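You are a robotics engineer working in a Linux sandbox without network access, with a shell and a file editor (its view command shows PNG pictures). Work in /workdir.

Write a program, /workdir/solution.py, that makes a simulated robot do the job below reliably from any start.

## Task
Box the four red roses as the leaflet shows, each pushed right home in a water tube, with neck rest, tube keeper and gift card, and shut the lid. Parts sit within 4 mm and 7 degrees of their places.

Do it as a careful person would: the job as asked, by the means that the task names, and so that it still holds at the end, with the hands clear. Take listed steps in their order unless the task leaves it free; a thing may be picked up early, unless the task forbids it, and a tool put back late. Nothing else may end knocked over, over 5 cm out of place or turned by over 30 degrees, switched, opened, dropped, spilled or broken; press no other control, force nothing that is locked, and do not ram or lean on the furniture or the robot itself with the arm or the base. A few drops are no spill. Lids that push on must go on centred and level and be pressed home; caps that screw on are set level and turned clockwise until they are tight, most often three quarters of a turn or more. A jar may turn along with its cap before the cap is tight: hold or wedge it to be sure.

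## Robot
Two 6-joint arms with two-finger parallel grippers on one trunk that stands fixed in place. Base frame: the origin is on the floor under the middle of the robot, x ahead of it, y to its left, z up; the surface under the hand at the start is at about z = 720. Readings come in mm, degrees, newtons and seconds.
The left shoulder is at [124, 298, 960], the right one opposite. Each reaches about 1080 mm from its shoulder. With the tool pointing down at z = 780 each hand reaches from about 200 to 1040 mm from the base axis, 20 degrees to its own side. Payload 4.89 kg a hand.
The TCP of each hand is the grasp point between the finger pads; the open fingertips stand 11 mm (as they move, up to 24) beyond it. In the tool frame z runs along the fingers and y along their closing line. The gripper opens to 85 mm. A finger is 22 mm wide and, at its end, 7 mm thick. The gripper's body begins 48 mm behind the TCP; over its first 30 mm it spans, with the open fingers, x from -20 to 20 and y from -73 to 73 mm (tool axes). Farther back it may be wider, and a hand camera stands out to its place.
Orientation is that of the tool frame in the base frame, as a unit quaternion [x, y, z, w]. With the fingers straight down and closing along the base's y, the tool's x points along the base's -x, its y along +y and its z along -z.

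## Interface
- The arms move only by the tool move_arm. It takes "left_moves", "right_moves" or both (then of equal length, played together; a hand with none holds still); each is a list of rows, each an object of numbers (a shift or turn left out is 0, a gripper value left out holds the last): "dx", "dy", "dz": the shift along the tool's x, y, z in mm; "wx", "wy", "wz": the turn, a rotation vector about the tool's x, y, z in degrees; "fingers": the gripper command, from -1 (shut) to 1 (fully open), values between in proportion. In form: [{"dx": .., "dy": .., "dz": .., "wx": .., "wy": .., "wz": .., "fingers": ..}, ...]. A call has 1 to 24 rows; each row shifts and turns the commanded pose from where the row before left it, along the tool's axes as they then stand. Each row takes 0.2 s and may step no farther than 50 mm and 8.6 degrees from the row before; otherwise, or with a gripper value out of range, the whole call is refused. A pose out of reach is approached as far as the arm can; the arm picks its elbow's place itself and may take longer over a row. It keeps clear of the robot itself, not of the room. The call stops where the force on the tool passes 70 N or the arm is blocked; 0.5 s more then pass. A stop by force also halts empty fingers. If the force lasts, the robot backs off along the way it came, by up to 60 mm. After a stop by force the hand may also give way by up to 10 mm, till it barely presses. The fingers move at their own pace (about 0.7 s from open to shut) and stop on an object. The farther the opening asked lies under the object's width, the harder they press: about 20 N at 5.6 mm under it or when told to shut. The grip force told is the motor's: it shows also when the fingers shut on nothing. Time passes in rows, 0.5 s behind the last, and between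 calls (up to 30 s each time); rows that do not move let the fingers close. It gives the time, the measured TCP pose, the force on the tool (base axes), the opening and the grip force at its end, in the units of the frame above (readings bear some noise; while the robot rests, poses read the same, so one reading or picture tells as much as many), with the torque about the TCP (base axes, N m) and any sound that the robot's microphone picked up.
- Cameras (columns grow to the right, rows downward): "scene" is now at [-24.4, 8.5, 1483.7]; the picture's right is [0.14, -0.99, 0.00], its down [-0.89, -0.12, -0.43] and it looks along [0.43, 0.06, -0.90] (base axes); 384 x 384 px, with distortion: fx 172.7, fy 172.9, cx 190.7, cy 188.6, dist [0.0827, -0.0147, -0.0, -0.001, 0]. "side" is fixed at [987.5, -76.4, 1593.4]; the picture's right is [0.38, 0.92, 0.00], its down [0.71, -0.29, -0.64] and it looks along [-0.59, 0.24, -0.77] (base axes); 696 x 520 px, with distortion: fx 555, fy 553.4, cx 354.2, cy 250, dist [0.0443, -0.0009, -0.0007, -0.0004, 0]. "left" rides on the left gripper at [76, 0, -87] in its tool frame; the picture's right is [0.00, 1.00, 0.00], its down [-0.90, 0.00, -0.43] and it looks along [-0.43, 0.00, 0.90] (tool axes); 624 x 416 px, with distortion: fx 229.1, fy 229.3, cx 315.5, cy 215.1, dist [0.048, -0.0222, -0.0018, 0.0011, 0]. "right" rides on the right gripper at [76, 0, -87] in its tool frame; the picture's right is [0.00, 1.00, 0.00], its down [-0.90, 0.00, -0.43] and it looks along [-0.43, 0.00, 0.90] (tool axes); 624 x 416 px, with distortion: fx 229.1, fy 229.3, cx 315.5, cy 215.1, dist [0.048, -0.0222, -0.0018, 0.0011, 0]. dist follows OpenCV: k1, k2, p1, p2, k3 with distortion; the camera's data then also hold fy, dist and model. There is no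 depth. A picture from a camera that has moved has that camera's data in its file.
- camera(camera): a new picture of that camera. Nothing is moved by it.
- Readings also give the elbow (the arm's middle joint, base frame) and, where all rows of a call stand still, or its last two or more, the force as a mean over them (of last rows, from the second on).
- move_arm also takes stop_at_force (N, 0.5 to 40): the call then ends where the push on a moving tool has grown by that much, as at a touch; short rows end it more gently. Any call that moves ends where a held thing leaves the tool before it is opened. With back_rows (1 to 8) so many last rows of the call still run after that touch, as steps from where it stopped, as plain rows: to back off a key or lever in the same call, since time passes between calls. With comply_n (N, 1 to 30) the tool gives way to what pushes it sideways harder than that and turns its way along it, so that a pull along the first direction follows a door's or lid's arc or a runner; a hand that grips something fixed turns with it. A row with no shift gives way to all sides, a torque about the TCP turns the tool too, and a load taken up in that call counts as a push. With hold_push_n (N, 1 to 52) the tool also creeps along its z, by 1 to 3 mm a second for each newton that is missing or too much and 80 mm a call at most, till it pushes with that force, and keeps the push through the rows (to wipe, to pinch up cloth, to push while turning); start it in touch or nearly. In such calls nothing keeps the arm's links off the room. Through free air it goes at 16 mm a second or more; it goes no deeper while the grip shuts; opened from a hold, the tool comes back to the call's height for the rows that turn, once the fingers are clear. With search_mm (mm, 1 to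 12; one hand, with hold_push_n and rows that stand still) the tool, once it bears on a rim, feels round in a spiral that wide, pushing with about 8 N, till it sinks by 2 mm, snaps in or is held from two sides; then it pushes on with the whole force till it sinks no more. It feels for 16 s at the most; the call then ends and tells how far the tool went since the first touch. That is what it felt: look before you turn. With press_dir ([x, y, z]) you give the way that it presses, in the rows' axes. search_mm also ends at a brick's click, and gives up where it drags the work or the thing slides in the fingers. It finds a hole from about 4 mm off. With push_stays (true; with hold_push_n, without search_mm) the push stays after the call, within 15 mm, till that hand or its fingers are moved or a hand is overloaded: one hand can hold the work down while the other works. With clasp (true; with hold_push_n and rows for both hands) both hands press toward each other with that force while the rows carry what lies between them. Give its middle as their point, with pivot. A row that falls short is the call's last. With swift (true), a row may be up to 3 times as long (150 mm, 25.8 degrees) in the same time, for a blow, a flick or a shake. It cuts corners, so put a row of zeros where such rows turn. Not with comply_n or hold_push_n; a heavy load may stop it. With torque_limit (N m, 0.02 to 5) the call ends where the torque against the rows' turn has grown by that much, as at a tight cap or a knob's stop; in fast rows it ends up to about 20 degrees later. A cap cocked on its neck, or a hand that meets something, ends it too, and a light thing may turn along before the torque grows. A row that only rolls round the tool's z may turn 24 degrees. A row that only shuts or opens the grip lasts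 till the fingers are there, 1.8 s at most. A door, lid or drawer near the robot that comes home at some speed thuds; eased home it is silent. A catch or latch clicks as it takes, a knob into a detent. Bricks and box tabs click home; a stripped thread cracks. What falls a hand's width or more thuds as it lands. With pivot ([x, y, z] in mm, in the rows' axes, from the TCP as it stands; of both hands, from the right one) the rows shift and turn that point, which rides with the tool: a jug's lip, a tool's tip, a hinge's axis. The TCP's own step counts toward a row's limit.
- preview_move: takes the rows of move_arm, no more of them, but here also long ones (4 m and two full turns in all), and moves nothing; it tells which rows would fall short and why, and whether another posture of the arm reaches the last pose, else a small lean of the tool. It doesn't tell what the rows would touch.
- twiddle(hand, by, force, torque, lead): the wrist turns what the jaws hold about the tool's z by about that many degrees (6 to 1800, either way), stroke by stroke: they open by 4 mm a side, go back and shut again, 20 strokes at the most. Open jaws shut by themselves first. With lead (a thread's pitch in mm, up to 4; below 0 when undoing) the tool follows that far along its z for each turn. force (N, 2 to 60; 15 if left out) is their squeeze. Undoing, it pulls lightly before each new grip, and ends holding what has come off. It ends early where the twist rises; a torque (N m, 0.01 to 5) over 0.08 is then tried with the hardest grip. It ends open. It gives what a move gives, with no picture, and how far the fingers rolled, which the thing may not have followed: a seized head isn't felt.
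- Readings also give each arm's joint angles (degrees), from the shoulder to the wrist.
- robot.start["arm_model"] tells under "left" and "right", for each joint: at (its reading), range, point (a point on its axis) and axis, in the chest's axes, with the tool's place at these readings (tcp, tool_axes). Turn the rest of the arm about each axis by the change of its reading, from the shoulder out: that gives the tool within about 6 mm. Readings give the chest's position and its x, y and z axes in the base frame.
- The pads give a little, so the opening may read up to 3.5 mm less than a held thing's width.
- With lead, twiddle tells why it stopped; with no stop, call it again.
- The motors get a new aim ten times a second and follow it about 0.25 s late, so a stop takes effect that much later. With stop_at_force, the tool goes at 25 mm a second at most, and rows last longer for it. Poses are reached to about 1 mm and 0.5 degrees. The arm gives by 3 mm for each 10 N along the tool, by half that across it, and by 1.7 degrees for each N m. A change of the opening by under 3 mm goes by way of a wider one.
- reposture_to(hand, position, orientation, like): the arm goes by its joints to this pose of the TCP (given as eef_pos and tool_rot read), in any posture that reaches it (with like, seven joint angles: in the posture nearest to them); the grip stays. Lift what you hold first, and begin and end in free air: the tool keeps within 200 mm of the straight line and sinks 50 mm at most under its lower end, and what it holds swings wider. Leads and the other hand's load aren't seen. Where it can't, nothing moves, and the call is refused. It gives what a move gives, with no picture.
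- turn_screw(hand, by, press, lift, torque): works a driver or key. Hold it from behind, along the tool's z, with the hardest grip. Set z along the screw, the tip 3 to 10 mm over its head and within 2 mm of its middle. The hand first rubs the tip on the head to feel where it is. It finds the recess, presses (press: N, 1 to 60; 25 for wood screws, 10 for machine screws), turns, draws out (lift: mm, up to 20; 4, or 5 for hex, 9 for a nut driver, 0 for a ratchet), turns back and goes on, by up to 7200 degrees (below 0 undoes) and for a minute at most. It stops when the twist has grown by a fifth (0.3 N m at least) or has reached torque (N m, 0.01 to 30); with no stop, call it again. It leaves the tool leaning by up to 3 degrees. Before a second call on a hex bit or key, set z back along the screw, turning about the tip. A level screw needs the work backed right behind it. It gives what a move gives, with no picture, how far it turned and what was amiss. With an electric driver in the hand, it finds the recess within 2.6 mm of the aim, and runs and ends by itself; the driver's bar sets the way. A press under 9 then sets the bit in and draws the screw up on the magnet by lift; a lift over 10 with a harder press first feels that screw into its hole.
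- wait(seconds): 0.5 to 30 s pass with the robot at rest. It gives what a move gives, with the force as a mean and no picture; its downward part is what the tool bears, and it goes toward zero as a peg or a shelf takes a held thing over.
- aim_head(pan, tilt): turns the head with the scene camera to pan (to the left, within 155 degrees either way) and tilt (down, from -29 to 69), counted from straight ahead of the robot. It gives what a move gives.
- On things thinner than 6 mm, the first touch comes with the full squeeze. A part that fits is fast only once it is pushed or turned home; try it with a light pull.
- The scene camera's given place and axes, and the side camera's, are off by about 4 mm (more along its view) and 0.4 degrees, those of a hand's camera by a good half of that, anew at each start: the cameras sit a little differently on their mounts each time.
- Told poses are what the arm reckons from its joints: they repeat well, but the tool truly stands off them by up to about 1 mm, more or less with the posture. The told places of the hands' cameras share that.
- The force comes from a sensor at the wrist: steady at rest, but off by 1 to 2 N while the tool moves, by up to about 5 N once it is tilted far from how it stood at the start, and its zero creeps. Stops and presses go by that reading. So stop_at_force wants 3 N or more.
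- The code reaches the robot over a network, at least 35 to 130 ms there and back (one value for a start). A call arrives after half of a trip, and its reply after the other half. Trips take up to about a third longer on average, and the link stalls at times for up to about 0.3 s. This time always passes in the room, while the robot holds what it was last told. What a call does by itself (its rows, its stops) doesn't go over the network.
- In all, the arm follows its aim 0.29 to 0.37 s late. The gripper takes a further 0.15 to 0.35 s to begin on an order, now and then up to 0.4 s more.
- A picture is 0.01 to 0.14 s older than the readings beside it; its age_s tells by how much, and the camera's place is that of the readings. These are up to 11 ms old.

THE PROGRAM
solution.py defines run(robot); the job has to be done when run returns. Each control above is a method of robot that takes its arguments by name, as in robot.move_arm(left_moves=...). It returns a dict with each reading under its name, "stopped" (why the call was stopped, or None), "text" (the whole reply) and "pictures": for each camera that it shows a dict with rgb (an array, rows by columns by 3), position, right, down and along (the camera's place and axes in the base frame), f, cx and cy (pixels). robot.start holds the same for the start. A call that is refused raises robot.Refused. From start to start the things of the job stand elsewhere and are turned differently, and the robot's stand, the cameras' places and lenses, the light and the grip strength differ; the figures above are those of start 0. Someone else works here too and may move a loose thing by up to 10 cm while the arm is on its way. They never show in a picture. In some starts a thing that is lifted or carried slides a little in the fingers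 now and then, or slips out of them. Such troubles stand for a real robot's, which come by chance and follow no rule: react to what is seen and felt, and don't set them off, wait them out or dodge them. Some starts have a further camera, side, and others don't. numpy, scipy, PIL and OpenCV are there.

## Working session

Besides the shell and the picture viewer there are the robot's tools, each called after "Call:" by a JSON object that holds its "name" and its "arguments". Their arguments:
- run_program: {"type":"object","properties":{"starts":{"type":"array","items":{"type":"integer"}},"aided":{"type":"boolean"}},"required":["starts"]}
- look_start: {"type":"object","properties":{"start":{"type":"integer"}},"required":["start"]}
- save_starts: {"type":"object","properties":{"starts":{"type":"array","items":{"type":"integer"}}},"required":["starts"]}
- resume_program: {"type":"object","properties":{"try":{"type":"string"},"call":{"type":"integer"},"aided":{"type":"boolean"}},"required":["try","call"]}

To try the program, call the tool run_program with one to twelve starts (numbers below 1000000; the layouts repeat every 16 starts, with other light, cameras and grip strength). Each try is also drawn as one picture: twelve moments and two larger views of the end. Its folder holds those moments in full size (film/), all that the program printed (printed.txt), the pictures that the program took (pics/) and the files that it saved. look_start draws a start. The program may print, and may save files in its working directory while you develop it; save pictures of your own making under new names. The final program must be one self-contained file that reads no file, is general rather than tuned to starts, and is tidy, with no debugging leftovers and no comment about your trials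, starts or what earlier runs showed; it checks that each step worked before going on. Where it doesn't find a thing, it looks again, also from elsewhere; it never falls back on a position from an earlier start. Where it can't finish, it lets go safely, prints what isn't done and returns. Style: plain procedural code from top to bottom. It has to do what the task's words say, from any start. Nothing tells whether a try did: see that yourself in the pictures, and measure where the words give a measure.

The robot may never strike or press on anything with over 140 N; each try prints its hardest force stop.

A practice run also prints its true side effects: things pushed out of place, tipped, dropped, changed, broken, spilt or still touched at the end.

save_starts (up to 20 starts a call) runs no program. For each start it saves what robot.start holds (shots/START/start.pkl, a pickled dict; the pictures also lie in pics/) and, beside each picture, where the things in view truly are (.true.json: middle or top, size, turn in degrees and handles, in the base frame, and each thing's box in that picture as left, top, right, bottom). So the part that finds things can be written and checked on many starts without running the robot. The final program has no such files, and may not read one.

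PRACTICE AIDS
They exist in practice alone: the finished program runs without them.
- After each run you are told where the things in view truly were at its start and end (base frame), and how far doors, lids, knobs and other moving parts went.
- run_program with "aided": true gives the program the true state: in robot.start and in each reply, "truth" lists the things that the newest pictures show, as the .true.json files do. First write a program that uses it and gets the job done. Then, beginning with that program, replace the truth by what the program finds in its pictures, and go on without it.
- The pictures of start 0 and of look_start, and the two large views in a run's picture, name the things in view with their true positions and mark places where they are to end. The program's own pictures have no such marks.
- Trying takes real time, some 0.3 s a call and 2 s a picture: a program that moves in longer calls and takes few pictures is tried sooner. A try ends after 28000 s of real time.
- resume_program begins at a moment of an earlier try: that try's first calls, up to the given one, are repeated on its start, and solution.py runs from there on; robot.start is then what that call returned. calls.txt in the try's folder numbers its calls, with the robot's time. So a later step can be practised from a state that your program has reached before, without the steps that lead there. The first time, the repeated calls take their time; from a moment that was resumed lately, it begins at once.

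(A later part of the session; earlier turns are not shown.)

```bash
cd /workdir && cat mk.sh && wc -l src/*.py dev/*.py && cat src/a_base.py src/d_arm.py
```

```text
#!/bin/sh
cd /workdir
cat src/[a-z]_*.py > solution.py
[ "$1" = final ] || cat dev/wrap.py $1 >> solution.py
python -m py_compile solution.py && (python -m pyflakes solution.py 2>/dev/null; wc -l solution.py)
   257 src/a_base.py
  1267 src/all.py
    88 src/b_box.py
   281 src/c_parts.py
   204 src/d_arm.py
   155 src/e_flat.py
   240 src/e_g.py
   232 src/f_rose.py
    84 src/h_run.py
    72 dev/base.py
    28 dev/drop1.py
    23 dev/drop2.py
     8 dev/ds.py
    19 dev/e1.py
    13 dev/e10.py
    39 dev/e11.py
     6 dev/e12.py
    22 dev/e13.py
     7 dev/e14.py
    21 dev/e15.py
    12 dev/e16.py
     9 dev/e17.py
     8 dev/e18.py
    15 dev/e19.py
    23 dev/e2.py
     8 dev/e20.py
    13 dev/e21.py
    13 dev/e22.py
    12 dev/e23.py
    19 dev/e24.py
    11 dev/e3.py
    40 dev/e4.py
     8 dev/e5.py
    53 dev/e6.py
    64 dev/e7.py
    61 dev/e8.py
    15 dev/e9.py
     5 dev/ed.py
    63 dev/fit1.py
    58 dev/geo.py
    47 dev/lib.py
    14 dev/mont.py
     4 dev/o1.py
    22 dev/slides.py
   192 dev/t1.py
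   274 dev/t2.py
    17 dev/t3.py
    64 dev/wrap.py
  4210 total
"""Boxes four red roses: card, neck rest, roses in water tubes, tube keeper, lid.

Lengths are in mm and angles in degrees. A pose is a pair (position, rotation matrix).
The box's frame has its origin on the table under its middle; u runs towards the
roses' heads, v towards the hinge, z up. The right hand does the work and sees
with its own camera.
"""
import cv2
import numpy as np
from scipy.ndimage import map_coordinates
from scipy.optimize import least_squares
from scipy.spatial import ConvexHull
from scipy.spatial.transform import Rotation

TABLE = 720.0
UP = np.array([0.0, 0.0, 1.0])
DOWN = np.diag([-1.0, 1.0, -1.0])
CAMERA = np.array([76.0, 0.0, -87.0])
FINGERTIP = 24.0
LEFT_ASIDE = ((np.array([500.0, 330, 1350]), DOWN), (np.array([350.0, 245, 1440]), DOWN))
RIGHT_ASIDE = (np.array([430.0, -400, 1120]), DOWN)

BOX_OUTER = (183.0, 84.0)
BOX_INNER = (180.0, 80.9)
BOX_FLOOR, BOX_RIM = 4.2, 64.0
LANES = (51.0, 17.0, -17.0, -51.0)
LONG, SHORT = 334.0, 264.0
ROSE_LENGTHS = (SHORT, LONG, SHORT, LONG)
HEAD_INSET, HEAD_RADIUS, STEM_RADIUS = 26.0, 23.0, 2.95
TUBE_MOUTH, TUBE_END = 64.5, -12.5
RACKED_MOUTH, LOOSE_MOUTH = TABLE + 85, TABLE + 77
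GRIP_AT = 86.0
GOES = 8

state = {}


# ---------------------------------------------------------------- geometry

def turn(vector):
    return Rotation.from_rotvec(vector, degrees=True).as_matrix()


def rx(angle):
    return turn([angle, 0, 0])


def ry(angle):
    return turn([0, angle, 0])


def rz(angle):
    return turn([0, 0, angle])


def unit(vector):
    return vector / np.linalg.norm(vector, axis=-1, keepdims=True)


def distance(first, second):
    return np.linalg.norm(np.subtract(first, second), axis=-1)


def heading(vector):
    return np.degrees(np.arctan2(vector[1], vector[0]))


def angle_between(first, second):
    return np.degrees(Rotation.from_matrix(first.T @ second).magnitude())


def on_table(x, y, yaw):
    return np.array([x, y, TABLE]), rz(yaw)


def to_world(pose, points):
    return np.asarray(points, float) @ pose[1].T + pose[0]


def to_local(pose, points):
    return (np.asarray(points, float) - pose[0]) @ pose[1]


def compose(frame, pose):
    return to_world(frame, pose[0]), frame[1] @ pose[1]


def shifted(pose, shift):
    return pose[0] + shift, pose[1]


def inverse(pose):
    return -pose[0] @ pose[1], pose[1].T


def moved(pose, change, axes=np.eye(3)):
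    """The pose shifted, and turned about its origin, by a six-vector along the given axes."""
    return pose[0] + axes @ change[:3], turn(axes @ change[3:]) @ pose[1]


# ---------------------------------------------------------------- pictures

def tool_pose(reply, hand):
    return (np.array(reply[hand + '_eef_pos'], float),
            Rotation.from_quat(reply[hand + '_tool_rot']).as_matrix())


def make_view(picture, reply, hand):
    """A hand camera's picture in linear light, with the hand's pose and opening."""
    tool = tool_pose(reply, hand)
    if hand not in state['mount']:
        axes = Rotation.from_matrix(np.c_[picture['right'], picture['down'], picture['along']]).as_matrix()
        state['mount'][hand] = compose(inverse(tool), (picture['position'], axes))
    light = cv2.GaussianBlur((picture['rgb'].astype(np.float32) / 255) ** 2.2, (0, 0), 0.6)
    state['white'].setdefault(hand, np.full(3, np.percentile(light, 98)))
    return {'hand': hand, 'tool': tool, 'gap': reply[hand + '_finger_gap'], 'light': light,
            'focal': np.array([picture['f'], picture.get('fy', picture['f'])]),
            'centre': np.array([picture['cx'], picture['cy']]),
            'dist': np.array(picture.get('dist', np.zeros(5)), float)}


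def camera_of(view):
    return compose(view['tool'], state['mount'][view['hand']])


def project(view, points):
    """Pixels of points; those behind the camera or far aside land outside the picture."""
    q = to_local(camera_of(view), points)
    depth = np.maximum(q[..., 2], np.hypot(q[..., 0], q[..., 1]) / 1.85 + 1e-6)
    x, y = q[..., 0] / depth, q[..., 1] / depth
    k1, k2, p1, p2, k3 = view['dist']
    r = x * x + y * y
    scale = np.where(depth > q[..., 2], 9, 1 + r * (k1 + r * (k2 + r * k3)))
    return np.stack([x * scale + 2 * p1 * x * y + p2 * (r + 2 * x * x),
                     y * scale + 2 * p2 * x * y + p1 * (r + 2 * y * y)], -1) * view['focal'] + view['centre']


def at_height(view, pixels, z):
    """Where the rays through pixels come down to the height z."""
    (fx, fy), (cx, cy) = view['focal'], view['centre']
    flat = cv2.undistortPoints(np.asarray(pixels, float).reshape(-1, 1, 2),
                               np.array([[fx, 0, cx], [0, fy, cy], [0, 0, 1]]), view['dist'])[:, 0]
    eye, axes = camera_of(view)
    way = np.c_[flat, np.ones(len(flat))] @ axes.T
    return eye + way * ((z - eye[2]) / np.minimum(way[:, 2], -1e-3))[:, None]


def sample(image, pixels, order=1):
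    return map_coordinates(image, [pixels[..., 1], pixels[..., 0]], order=order, mode='nearest')


def fingertip(gap):
    """How far the fingertips stand beyond the TCP at an opening."""
    return FINGERTIP - 12.5 * (gap / 85) ** 2


def in_sight(view, points):
    """Whether points lie in the picture and not behind the hand's own fingers."""
    pixels = project(view, points)
    seen = ((pixels > 4) & (pixels < np.subtract(view['light'].shape[1::-1], 5))).all(-1)
    eye = state['mount'][view['hand']][0]
    way = to_local(view['tool'], points) - eye
    half = view['gap'] / 2
    tip = fingertip(view['gap']) + 1
    for x in (11, 0, -11):
        share = (x - eye[0]) / np.minimum(way[..., 0], -1e-3)
        y, z = np.abs(eye[1] + share * way[..., 1]), eye[2] + share * way[..., 2]
        finger = (z < tip) & (y > half - 2) & (y < half + 17 + 1.6 * np.maximum(0, tip - 24 - z))
        seen &= ~((share < 1) & (finger | (z < -48)))
    return seen


def cue(view, name):
    """A picture that is high where the named colour or quality shows."""
    light = view['light'] / state['white'][view['hand']]
    if name == 'bright':
        return light.mean(2)
    if name == 'warm':
        return 4 * (light[..., 0] - light[..., 2])
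    if name not in view:
        red, green, blue = np.log(light + 0.006).transpose(2, 0, 1)
        rg, gb = red - green, green - blue
        view[name] = np.clip({
            'red': lambda: (rg - 0.5) / 1.2,
            'yellow': lambda: np.minimum((gb - rg) / 0.75, (rg + 0.1) / 0.25),
            'stem': lambda: np.minimum((gb - 0.26) / 0.7, (0.25 - rg) / 0.5),
            'tube': lambda: (0.05 - rg - 0.4 * gb) / 0.5,
            'white': lambda: np.minimum(1.15 - (np.abs(rg) + np.abs(gb)) / 0.4, (np.exp(green) - 0.08) / 0.25),
            'ink': lambda: cv2.dilate(np.minimum((rg - gb - 0.05) / 0.2, cv2.morphologyEx(
                cue(view, 'white'), cv2.MORPH_CLOSE, np.ones((9, 9)))), np.ones((3, 5))),
        }[name](), 0, 1)
    return view[name]


def steepest(profiles, steps):
    """Where each profile rises most over 2 px, by how much, and whether that is short of its ends."""
    rise = profiles[:, 8:] - profiles[:, :-8]
    best = np.clip(rise.argmax(1), 1, rise.shape[1] - 2)
    before, peak, after = (rise[np.arange(len(rise)), best + k] for k in (-1, 0, 1))
    between = np.clip(0.125 * (before - after) / np.minimum(before - 2 * peak + after, -1e-9), -0.25, 0.25)
    return steps[best + 4] + between, peak, best == rise.argmax(1)


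def find_edges(view, name, points, along, outward, reach):
    """Looks across model edges for the named cue's edge: a rise of light, or the end of a colour.

    Returns which points found one, the pixels found and the edges' normals in the picture."""
    pixels = project(view, points)
    normal = unit((project(view, points + along) - pixels)[:, ::-1] * [-1, 1] + 1e-9)
    normal *= np.sign(((project(view, points + outward) - pixels) * normal).sum(1))[:, None]
    steps = np.arange(-reach - 1, reach + 1.01, 0.25)
    profiles = sample(cue(view, name), pixels[:, None] + normal[:, None] * steps[:, None], order=3)
    if name in ('bright', 'warm'):
        offset, rise, inner = steepest(profiles, steps)
        return inner & (rise > 0.04), pixels + normal * offset[:, None], normal
    offset, rise, inner = steepest(-profiles, steps)
    pixels = pixels + normal * offset[:, None]
    # A colour spreads towards the darker side, so the edge itself is then taken from the light.
    steps = np.arange(-3.25, 3.26, 0.25)
    across = pixels[:, None] + normal[:, None] * steps[:, None]
    light = np.stack([sample(view['light'][..., k], across, order=3) for k in range(3)], -1)
    offset, _, sharp = steepest((light * (light[:, -3:-2] - light[:, 2:3])).sum(-1), steps)
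    return inner & (rise > 0.2), pixels + normal * (offset * sharp)[:, None], normal


def fit_edges(edges_of, pose_of, slack, reaches):
    """Finds the change, within about its slack, that lays model edges on those in the pictures.

    edges_of(pose) lists (view, cue name, held, points, along, outward): edges in the frame of
    the pose or, if held, of the tool. Returns the pose and the share of the edges in sight that agree."""
    slack = np.array(slack, float)
    free = slack > 0
    change = np.zeros(len(slack))
    for reach in reaches:
        pose, matches, expected = pose_of(change), [], 0
        for view, name, held, points, along, outward in edges_of(pose):
            frame = view['tool'] if held else pose
            world = to_world(frame, points)
            seen = np.full(len(points), True) if held else in_sight(view, world)
            found, pixels, normal = find_edges(view, name, world, along @ frame[1].T, outward @ frame[1].T, reach)
            found &= seen
            expected += seen.sum()
            matches.append((view, held, points[found], pixels[found], normal[found]))

        def misses(values):
            change[free] = values
            trial = pose_of(change)
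            across = [((project(view, to_world(view['tool'] if held else trial, points)) - pixels) * normal).sum(1)
                      for view, held, points, pixels, normal in matches]
            return np.concatenate(across)

        def costs(values):
            miss, scale = misses(values), reach / 5
            return np.r_[np.sign(miss) * scale * np.sqrt(np.log1p((miss / scale) ** 2)), values / slack[free]]

        rest = misses(least_squares(costs, change[free], x_scale=slack[free], xtol=1e-3, ftol=1e-4).x)
    return pose_of(change), (np.abs(rest) < 2).sum() / max(expected, 20)


# ---------------------------------------------------------------- moving

class Setback(Exception):
    """One go at a step has failed; the step may be begun again."""


def call(control, **arguments):
    state['reply'] = getattr(state['robot'], control)(**arguments)
    state['snapped'] |= 'heard: snap' in state['reply']['text']
    return state['reply']


def hand_pose(hand='right'):
    return tool_pose(state['reply'], hand)


def rows_along(poses, hand, step, swing):
    rows, (position, axes) = [], hand_pose(hand)
    for target, facing in poses:
        spin = Rotation.from_matrix(axes.T @ facing).as_rotvec(degrees=True)
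        count = int(max(distance(position, target) / step, np.linalg.norm(spin) / swing)) + 1
        for k in range(count):
            shift = (target - position) @ axes @ turn(spin * k / count)
            rows.append(dict(zip(('dx', 'dy', 'dz', 'wx', 'wy', 'wz'), map(float, np.r_[shift, spin] / count))))
        position, axes = target, facing
    return rows


def play(rows, hand, **limits):
    """Plays rows and returns whether they ran to their end."""
    for first in range(0, len(rows), 24):
        reply = call('move_arm', **{hand + '_moves': rows[first:first + 24]}, **limits)
        if hand in state['held'] and ('left the tool' in (reply['stopped'] or '') or reply[hand + '_finger_gap'] < 0.6):
            set_gap(16, hand)
            raise Setback('it slipped out of the fingers')
        if reply['stopped'] or 'out of reach' in reply['text']:
            return False
    return True


def move(*poses, step=45.0, touch=None, hand='right'):
    """Moves along poses. With touch (N) it may end early at a touch; returns whether it went all the way."""
    play(rows_along(poses, hand, step, min(step, 8.0)), hand, **({'stop_at_force': touch} if touch else {}))
    if touch and state['reply']['stopped']:
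        return False
    position, axes = hand_pose(hand)
    if distance(position, poses[-1][0]) > 8 or angle_between(axes, poses[-1][1]) > 4:
        raise Setback('the arm could not get there')
    return True


def settle(pose, hand='right'):
    """Trims the hand's pose until it reads as asked."""
    for _ in range(4):
        position, axes = hand_pose(hand)
        if distance(position, pose[0]) < 0.6 and angle_between(axes, pose[1]) < 0.4:
            return
        play(rows_along([pose], hand, 45.0, 8.0) + [{}], hand)


def reachable(*poses, hand='right'):
    return 'every row is in reach' in state['robot'].preview_move(**{hand + '_moves': rows_along(poses, hand, 1e4, 360)})


def raised(pose, z):
    return np.r_[pose[0][:2], max(pose[0][2], z)], pose[1]


def way_to(pose, hand='right'):
    """The way to a pose above all that stands on the table; a wide turn goes through the forward heading."""
    start, end = raised(hand_pose(hand), TABLE + 180), raised(pose, TABLE + 180)
    middle = np.maximum((start[0] + end[0]) / 2, (330, -np.inf, 0)), DOWN
    return [start, middle, end, pose] if angle_between(start[1], end[1]) > 100 else [start, end, pose]


def travel(pose, hand='right'):
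    move(*way_to(pose, hand), hand=hand)


def set_gap(gap, hand='right'):
    state['held'].pop(hand, None)
    if abs(state['reply'][hand + '_finger_gap'] - gap) > 1:
        play([{'fingers': gap / 42.5 - 1}], hand)


def grip(width, pose, hand='right'):
    """Shuts the fingers on the thing at a pose, and notes how it sits in them and where it came from."""
    play([{'fingers': -1.0}], hand)
    if abs(state['reply'][hand + '_finger_gap'] - width) > min(max(1.2, width / 10), 4):
        set_gap(min(width + 12, 85), hand)
        raise Setback('the fingers did not close on it')
    state['held'][hand] = {'grasp': compose(inverse(hand_pose(hand)), pose), 'width': width, 'trail': [hand_pose(hand)]}


def holding_at(pose, hand='right'):
    """The tool's pose that brings the held thing to a pose."""
    return compose(pose, inverse(state['held'][hand]['grasp']))


def held_pose(hand='right'):
    return compose(hand_pose(hand), state['held'][hand]['grasp'])


def carry(*poses, step=45.0, hand='right'):
    """Moves the held thing through free air, noting the way so that it can be brought back."""
    state['held'][hand]['trail'] += poses
    move(*poses, step=step, hand=hand)


def back_away(by, hand='right'):
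    position, axes = hand_pose(hand)
    move((position - by * axes[:, 2], axes), step=15, hand=hand)


def put_back(hand):
    """Takes the held thing back along its way, and lets go of it where it was picked up."""
    held = state['held'][hand]
    source, *trail = held['trail']
    move(raised(hand_pose(hand), (trail or [source])[-1][0][2]), step=10, hand=hand)
    move(*trail[::-1], shifted(source, 15 * UP), hand=hand)
    settle(shifted(source, 15 * UP), hand)
    move(source, step=3, touch=5, hand=hand)
    set_gap(min(held['width'] + 10, 85), hand)
    back_away(40, hand)


# ---------------------------------------------------------------- looking

def look(hand='right'):
    reply = call('wait', seconds=0.5)
    return make_view(state['robot'].camera(camera=hand)['pictures'][hand], reply, hand)


def viewpoint(eye, yaw=0.0, tilt=0.0):
    """The tool's pose that puts its camera at a point of the box's frame."""
    axes = rz(yaw) @ ry(tilt) @ DOWN
    return to_world(state['box'], eye) - axes @ CAMERA, axes


def look_from(pose):
    travel(pose)
    return look()


def look_around(places):
    """Yields views from those of the places (u, v, height, tilt) that the open hand can reach."""
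    move(raised(hand_pose(), TABLE + 180))
    set_gap(85)
    for *eye, tilt in places:
        pose = viewpoint(eye, tilt=tilt)
        if reachable(*way_to(pose)):
            yield look_from(pose)


def find_box():
    """Finds the box from above, then measures it from three sides; the first time, the camera's mount too."""
    move(raised(hand_pose(), TABLE + 180))
    for place in ((450, -60, 1130), (420, 60, 1170), (500, -140, 1170)):
        set_gap(85)
        view = look_from((np.array(place, float), ry(8) @ DOWN))
        guess = search_box(view, np.arange(280, 700, 12), np.arange(-220, 260, 12), np.arange(-120, -59, 7.5))
        state['box'], agreement = fit_box([view], guess)
        if agreement < 0.25:
            continue
        set_gap(20)
        sides = [look_from(viewpoint(eye, yaw))
                 for eye, yaw in (((-40, 0, 215), -90), ((60, -30, 250), 0), ((160, 0, 215), 90))]
        mount = state['mount']['right']
        if state['calibrated']:
            state['box'], agreement = fit_box(sides, state['box'])
        else:
            balance_white(sides[1], state['box'])
            state['box'], agreement = fit_mount(sides, state['box'])
        if agreement > 0.55:
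            state.update(calibrated=True, box_moved=False)
            return
        state['mount']['right'] = mount
    raise Setback('the box is not in sight')


def box_stays(view):
    """Whether the box stands where it was last seen. A small shift is taken over."""
    box, agreement = fit_box([view], state['box'], 3, (5, 3, 2))
    ends = [(-150, 0, 0), (150, 0, 0)]
    shift = distance(to_world(box, ends), to_world(state['box'], ends)).max()
    if agreement < 0.4 or shift > 8:
        state['box_moved'] = True
        raise Setback('the box has moved')
    if shift > 1.8:
        state['box'] = box
    return shift <= 1.8


def hover_over_box(pose_of):
    """Holds the hand at pose_of(), which depends on the box, and makes sure of the box from there."""
    for _ in range(3):
        move(pose_of())
        settle(pose_of())
        view = look()
        if box_stays(view):
            break
    return view
```

```bash
cd /workdir && cat src/e_flat.py src/e_g.py
```

```text
# ---------------------------------------------------------------- card, neck rest and keeper

FRONT_VIEWS = ((0, -20, 340, 30), (0, -70, 340, 30), (-130, -20, 360, 30), (130, -20, 360, 30),
               (0, -260, 380, 5), (-150, -150, 400, 20), (150, -150, 400, 20))


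def find_part(part):
    pose, agreement = None, 0.0
    for count, view in enumerate(look_around(FRONT_VIEWS)):
        pose, agreement = better((pose, agreement), find_standing(view, part))
        if agreement > max(0.75 - 0.1 * count, 0.55):
            return pose
    raise Setback('it is not in sight')


def upright(pose):
    return pose[0], rz(heading(pose[1][:, 0]))


def pinch_pose(part, pose):
    """The tool's pose for taking an upright part by the middle of its top edge."""
    return to_world(pose, (0, 0, part['height'] / 2 + FINGERTIP - part['depth'])), pose[1] @ rx(180)


def pinch_standing(part, pose):
    """Looks at a part in its holder once more from close above, and shuts the fingers on it."""
    set_gap(part['gap'])
    travel(shifted(pinch_pose(part, upright(pose)), (8, 0, 52)))
    seen, agreement = fit_shape([look()], part, pose, [4, 4, 0, 0, 0, 4], (8, 5, 3, 2), keep=above_holder(part))
    along, across, _ = to_local(upright(pose), seen[0])
    if agreement < 0.3 or abs(along) > 5 or abs(across) > 8:
        raise Setback('it has moved')
    # Lengthwise the earlier view of its face is the better one. A leaning card comes upright over its foot.
    back = (part['height'] / 2 * np.sin(np.radians(part['lean'])) - 2) * (part['lean'] > 0)
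    pose = upright((to_world(upright(pose), (0, across + back, 0)), seen[1]))
    tool = pinch_pose(part, pose)
    move(shifted(tool, 25 * UP))
    settle(shifted(tool, 25 * UP))
    if not move(tool, step=10, touch=6):
        raise Setback('the fingers met something')
    settle(tool)
    grip(part['thickness'], pose)


def draw_forward(part, pose, by):
    """Slides a part's holder away from the robot's stand, to make room for the hand."""
    if part is CARD:
        facing = upright(pose)[1] @ rz(90)
        tool = np.r_[pose[0][:2], TABLE + 23] + 22.5 * facing[:, 0], facing @ ry(10) @ DOWN
        set_gap(74)
        travel(shifted(tool, -50 * tool[1][:, 2]))
        if not move(tool, step=10, touch=5):
            raise Setback('the fingers met something')
        grip(60, tool)
    else:
        pinch_standing(KEEPER, find_part(KEEPER))
    move(shifted(hand_pose(), (by, 0, 0)), step=4, touch=10)
    set_gap(74 if part is CARD else KEEPER['gap'])
    back_away(60)


def take_part(part):
    pose = find_part(part)
    if pose[0][0] < part['nearest'] - 4 and part is not KEEPER:
        draw_forward(part, pose, part['nearest'] - pose[0][0])
        pose = find_part(part)
    pinch_standing(part, pose)
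    state['homes'][part['name']] = held_pose()
    carry(shifted(hand_pose(), 25 * UP), step=8)
    carry(raised(shifted(hand_pose(), (10, 0, 0)), TABLE + 160))


def over_place(part, u=0.0, v=0.0, z=0.0, yaw=0.0):
    """The tool's pose that holds a part so far off its place in the box."""
    return holding_at(compose(state['box'], moved(part['place'], np.array([u, v, z, 0, 0, yaw]))))


def pocket_card():
    """Lowers the card's foot into its pocket, as far as the fingers can go over the wall."""
    carry(raised(over_place(CARD, v=3), TABLE + 160))
    hover_over_box(lambda: over_place(CARD, v=3, z=68))
    move(over_place(CARD, v=3, z=45), step=5, touch=4)
    for u, v in ((0, 0), (-1.5, -0.5), (1.5, -0.5), (0, -1.5), (-3, -1), (3, -1)):
        move(over_place(CARD, u, v, 38))
        settle(over_place(CARD, u, v, 38))
        if move(over_place(CARD, u, v, 16), step=4, touch=4):
            return
    raise Setback('it does not go into its pocket')


def slot_plate(part):
    """Lowers a plate askew between the walls, squares it up there and pushes it down its slot."""
    carry(raised(over_place(part, v=-20, yaw=45), TABLE + 160))
    for u in (0, -2, 2, 0):
        hover_over_box(lambda: over_place(part, z=74))
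        move(over_place(part, u, z=72, yaw=14))
        settle(over_place(part, u, z=72, yaw=14))
        move(over_place(part, u, z=56, yaw=14), step=4, touch=4)
        move(over_place(part, u, z=56), step=4, touch=6)
        settle(over_place(part, u, z=56))
        for _ in range(2):
            move(over_place(part, u, z=-5), step=5, touch=8)
            height = hand_pose()[0][2] - over_place(part)[0][2]
            if height < 3 or height > 38:
                break
        if height < 14:
            return
    raise Setback('it does not go down its slot')


def inspect(u):
    move(raised(hand_pose(), TABLE + 130))
    set_gap(20)
    view = look_from(viewpoint((u - 40, 15, 210), -90))
    box_stays(view)
    return view


def seat(part):
    """Whether a part sits in its place in the box. One that stands there too high is pressed down."""
    place = compose(state['box'], part['place'])
    top = part['height'] / 2
    for _ in range(3):
        view = inspect(part['place'][0][0])
        pose, agreement = better(*(
            fit_shape([view], part, shifted(place, rise * UP), [2, 2, 6, 0, 4, 1], (10, 6, 3), place[1],
                      lambda points: points[:, 2] > top - part['shown']) for rise in (0, 12, 24)))
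        *aside, rise = to_local(place, pose[0])
        if agreement < 0.5 or np.abs(aside).max() > 4:
            return False
        if rise < 2.5 and angle_between(pose[1], place[1]) < 4:
            return True
        tool = to_world(place, (0, 4 * (part is CARD), top + FINGERTIP)), state['box'][1] @ rz(90) @ DOWN
        set_gap(2)
        move(shifted(tool, 50 * UP))
        move(shifted(tool, -3 * UP), step=5, touch=12)
        back_away(60)
    return False


def box_part(part):
    if state['again'] and seat(part):
        return
    if not (state['again'] and take_fallen(part)):
        take_part(part)
    if part is CARD:
        pocket_card()
    else:
        slot_plate(part)
    set_gap(part['thickness'] + 10)
    back_away(70)
    if not seat(part):
        raise Setback('it does not sit in its place')


# ---------------------------------------------------------------- a flat part that has fallen

def hand_points(gap):
    """Points on the outside of the gripper and its camera, in the tool's frame."""
    backs = np.r_[0:100:6, 100:200:15]
    widths = np.interp(backs, (0, 36, 45, 72, 110), (11, 11, 19, 20, 42))
    outers = np.interp(backs, (0, 30, 45, 60, 90, 110), np.r_[gap / 2 + np.array([7, 13, 25, 32, 32]), 42])
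    points = [(x, side * y, fingertip(gap) - back) for back, width, outer in zip(backs, widths, outers)
              for x in np.linspace(-width, width, 7) for y in np.linspace(gap / 2, outer, 4) for side in (1, -1)]
    return np.r_[points, [CAMERA + (x, y, 12) for x in (-15, 15) for y in (-25, 0, 25)]]


def obstacles(part):
    """What is known to be in the way of taking a part, as blocks (pose, half sizes). The table comes first."""
    def in_box(middle, half, axes=np.eye(3)):
        return compose(state['box'], (np.array(middle, float), axes)), half

    blocks = [(on_table(0, 0, 0), (2000, 2000, 0)), (on_table(0, 0, 0), (160, 700, 70)),
              in_box((0, 115.5, 142), (BOX_OUTER[0], 85, 4), rx(68))]
    for side in (1, -1):
        blocks += [in_box((0, side * 82.5, 0), (BOX_OUTER[0], 2, BOX_RIM)),
                   in_box((side * 181.5, 0, 0), (2, BOX_OUTER[1], BOX_RIM))]
    blocks += [in_box((u, 0, 0), (2, BOX_INNER[1], 34)) for u in (-168, -121, -94.5)]
    for other in FLAT_PARTS:
        home, size = state['homes'].get(other['name']), (other['length'] / 2, 4, other['height'] / 2)
        if home:
            blocks.append(((np.r_[home[0][:2], TABLE + other['holder'][2]], upright(home)[1]), other['holder']))
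        if other['name'] in state['done']:
            blocks.append((compose(state['box'], other['place']), size))
        elif home and other is not part:
            blocks.append((home, size))
    return blocks


def clearance(pose, points, blocks):
    world = to_world(pose, points)
    return min((np.abs(to_local(block, world)) - half).max(-1).min() for block, half in blocks)


def backed(tool, by):
    return shifted(tool, -by * tool[1][:, 2])


def survey(part, near):
    """Looks at a place from all sides that can be reached, for a part that lies there."""
    u, v, _ = to_local(state['box'], near)
    places = [(u + du, v + dv, height, tilt) for du, dv, height, tilt in
              ((90, -20, 240, 15), (0, 120, 270, 35), (-90, -20, 240, 15), (0, -130, 250, -5))]
    return fit_fallen(list(look_around([place for place in places if clearance(
        viewpoint(place[:3], tilt=place[3]), hand_points(85), obstacles(part)) > 25])), part, near)


def find_anywhere(part):
    tried = []
    for view in look_around(FRONT_VIEWS + ((-80, 40, 400, 10), (80, 40, 400, 10))):
        for other in FLAT_PARTS:
            if other is not part and other['name'] not in state['homes']:
                pose, agreement = find_standing(view, other)
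                if agreement > 0.7:
                    state['homes'][other['name']] = pose
        found = [points.mean(0) for points in marks(view, part, TABLE + 30)]
        for near in [near for near in found if near[0] > 165 and distance(near, state['box'][0]) < 330][:2]:
            if all(distance(near, other) > 40 for other in tried):
                tried.append(near)
                pose, agreement = survey(part, near)
                if agreement > 0.55:
                    return pose
    raise Setback('it is not in sight')


def facing_forward(pose):
    """A flat part's pose, or that of its other face, whichever keeps the right hand nearer its forward heading."""
    return pose[0], pose[1] @ rz(180 * (pose[1][0, 0] > 0.3))


def pinch_free(part, pose):
    """Takes a part by its top edge, along the tool's axis; the pose is the one it will have between the pads."""
    tool = pinch_pose(part, pose)
    move(backed(tool, 30))
    settle(backed(tool, 30))
    move(tool, step=5, touch=4)
    if to_local(tool, hand_pose()[0])[2] < -part['depth'] / 3:
        back_away(30)
        raise Setback('the fingers met something')
    grip(part['thickness'], pose)


def pinch_fallen(part, pose, blocks):
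    """Takes a part that stands or leans with its top edge free; returns whether there was room for that."""
    gap, reach = part['thickness'] + 10, (part['height'] - part['depth']) / 2
    pose = facing_forward(pose)
    for twist in (0, 10, -10, 20, -20, 28, -28):
        axes = pose[1] @ rx(twist)
        between = (to_world(pose, (0, 0, reach)) - reach * axes[:, 2], axes)
        tool = pinch_pose(part, between)
        if (axes[2, 2] > 0.6 and min(clearance(backed(tool, by), hand_points(gap), blocks) for by in (0, 25)) > 1.5
                and reachable(*way_to(backed(tool, 60)), tool)):
            set_gap(gap)
            travel(backed(tool, 60))
            pinch_free(part, between)
            carry(backed(hand_pose(), 25), step=8)
            carry(raised(hand_pose(), TABLE + 160), step=25)
            return True
    return False


def edge_grips(part, pose, blocks):
    """Grips (tool pose, width) that span a lying part from edge to edge and leave the middle of its top free."""
    into = -pose[1][:, 1] * np.sign(pose[1][2, 1])
    grips = []
    for lean in (0, 15, -15):
        for axis, aside in part['spans']:
            width = part['height' if axis else 'length']
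            gap = min(width + 12, 85)
            for closing in (pose[1][:, axis], -pose[1][:, axis]):
                axes = np.c_[np.cross(closing, into), closing, into] @ ry(lean)
                tool = backed((pose[0] + aside * pose[1][:, 2 - axis], axes), fingertip(gap))
                if axes[2, 2] < -0.65 and axes[0, 0] < 0.5 and min(
                        clearance(backed(tool, by), hand_points(gap), blocks) for by in (4, 25)) > 2.5:
                    grips.append((tool, width))
    return grips


def offering(tool, pose):
    """The left hand's way from a grip on a lying part to holding it upright before the right hand."""
    grasp = compose(inverse(tool), pose)
    place = np.array([min(state['box'][0][0], 420), 40, TABLE + 330])
    for towards in (-60, -40, -75):
        offer = compose((place, rz(towards - 90 * np.sign(grasp[1][2, 1]))), inverse(grasp))
        level = offer[0] + (0, 60, 0), rz(towards) @ ry(90) @ rz(-towards) @ offer[1]
        way = [raised(backed(tool, 25), TABLE + 260), (level[0], DOWN), level, offer]
        if reachable(*way_to(backed(tool, 60), 'left'), tool, *way, hand='left'):
            return way


def hand_over(part, pose, grips):
    """The left hand picks a lying part up and holds it upright, and the right one takes it from there.

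    Returns whether any of the grips was within reach."""
    travel(RIGHT_ASIDE)
    state['left_out'] = True
    move(*LEFT_ASIDE[::-1], hand='left')
    for tool, width in grips:
        way = offering(tool, pose)
        if way:
            break
    else:
        clear_hands()
        return False
    gap = min(width + 12, 85)
    set_gap(gap, 'left')
    travel(backed(tool, 60), 'left')
    move(backed(tool, 14), step=10, touch=5, hand='left')
    settle(backed(tool, 14), 'left')
    touched = not move(backed(tool, -8), step=2, touch=3.5, hand='left')
    if to_local(tool, hand_pose('left')[0])[2] < -6:
        raise Setback('the fingers met something')
    if touched:
        settle(backed((hand_pose('left')[0], tool[1]), 0.5 * (fingertip(width) - fingertip(gap))), 'left')
    grip(width, pose, 'left')
    carry(backed(hand_pose('left'), 25), step=8, hand='left')
    carry(*way, hand='left')
    pose = facing_forward(held_pose('left'))
    set_gap(20)
    hover = backed(pinch_pose(part, upright(pose)), 60)
    away = unit(hand_pose('left')[1][:, 2] * (1, 1, 0))
    move(shifted(hover, 200 * away + 30 * UP))
    views = []
    for aside in (110, 60, 0):
        move(shifted(hover, aside * away + (30 - aside / 4) * UP))
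        views.append(look())
    pose, agreement = fit_shape(views, part, pose, [4, 6, 3, 4, 4, 4], (16, 10, 6, 3), pose[1])
    if agreement < 0.4:
        raise Setback('it is not in the left hand')
    pinch_free(part, pose)
    set_gap(min(gap + 6, 85), 'left')
    back_away(70, 'left')
    move(shifted(hand_pose('left'), (0, 130, 0)), (hand_pose('left')[0] + (0, 200, 60), way[2][1]), *LEFT_ASIDE, hand='left')
    state['left_out'] = False
    return True


def way_out(part, pose, blocks):
    """The shift that takes a part that cannot be gripped to where it can, without running it into anything."""
    u, v, _ = to_local(state['box'], pose[0])
    inside = abs(u) < BOX_OUTER[0] and abs(v) < BOX_OUTER[1]
    if inside or abs(pose[1][2, 1]) < 0.7:
        return -25 * state['box'][1][:, 1] * (np.sign(v) if inside else 1)
    flat = np.r_[pose[0][:2], TABLE + 5], upright(pose)[1] @ rx(90)
    for by in (20, 35, 50, 70, 90):
        for shift in [by * rz(yaw)[:, 0] for yaw in range(0, 360, 15)]:
            room = [clearance(shifted(flat, share * shift), part['points'], blocks[1:]) for share in (0, 0.3, 0.6, 1)]
            if min(room) > min(room[0] - 1, 2) and room[-1] > 4 and edge_grips(part, shifted(flat, shift), blocks):
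                return shift
    raise Setback('there is no room to get at it')


def drag(part, pose, blocks):
    """Presses the shut fingertips on a part and draws it away from what hems it in."""
    shift = way_out(part, pose, blocks)
    lying = abs(pose[1][2, 1]) > 0.7
    point = to_world(pose, (0, 0, part['press_at'] if lying else part['height'] / 2 * np.sign(pose[1][2, 2])))
    for lean, off in ((0, 0), (0, 8), (15, 8), (25, 8), (35, 9)):
        for yaw in (0, 180, 90, -90):
            axes = rz(heading(shift)) @ ry(lean) @ rz(yaw) @ DOWN
            tool = backed((point + rz(heading(shift)) @ ry(lean) @ (off, 0, 0), axes), FINGERTIP)
            if (axes[0, 0] < 0.5 and clearance(shifted(tool, 6 * UP), hand_points(0), blocks) > 1
                    and reachable(*way_to(shifted(tool, 40 * UP)), tool, shifted(tool, shift))):
                set_gap(0)
                travel(shifted(tool, 40 * UP))
                move(shifted(tool, -10 * UP), step=3, touch=3)
                play(rows_along([shifted(hand_pose(), shift)], 'right', 4, 8), 'right',
                     hold_push_n=5, press_dir=list(-UP @ axes))
                move(shifted(hand_pose(), 60 * UP), step=15)
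                return point + shift
    raise Setback('there is no room to get at it')


def take_fallen(part):
    """Takes a part however it lies. Returns False, and leaves it, if it stands in its holder."""
    pose = find_anywhere(part)
    for _ in range(4):
        if pose[1][2, 2] > 0.96 and abs(pose[0][2] - TABLE - 6.5 - part['height'] / 2) < 3:
            return False
        blocks = obstacles(part)
        grips = edge_grips(part, pose, blocks)
        first = (state['again'] - 1) % max(len(grips), 1)
        if pinch_fallen(part, pose, blocks) or (grips and hand_over(part, pose, grips[first:] + grips[:first])):
            break
        pose, agreement = survey(part, drag(part, pose, blocks))
        if agreement < 0.55:
            pose = find_anywhere(part)
    else:
        raise Setback('it cannot be gripped as it lies')
    if part['name'] in state['homes']:
        home = holding_at(state['homes'][part['name']])
        state['held']['right']['trail'] = [home, raised(home, TABLE + 160)]
    return True
```

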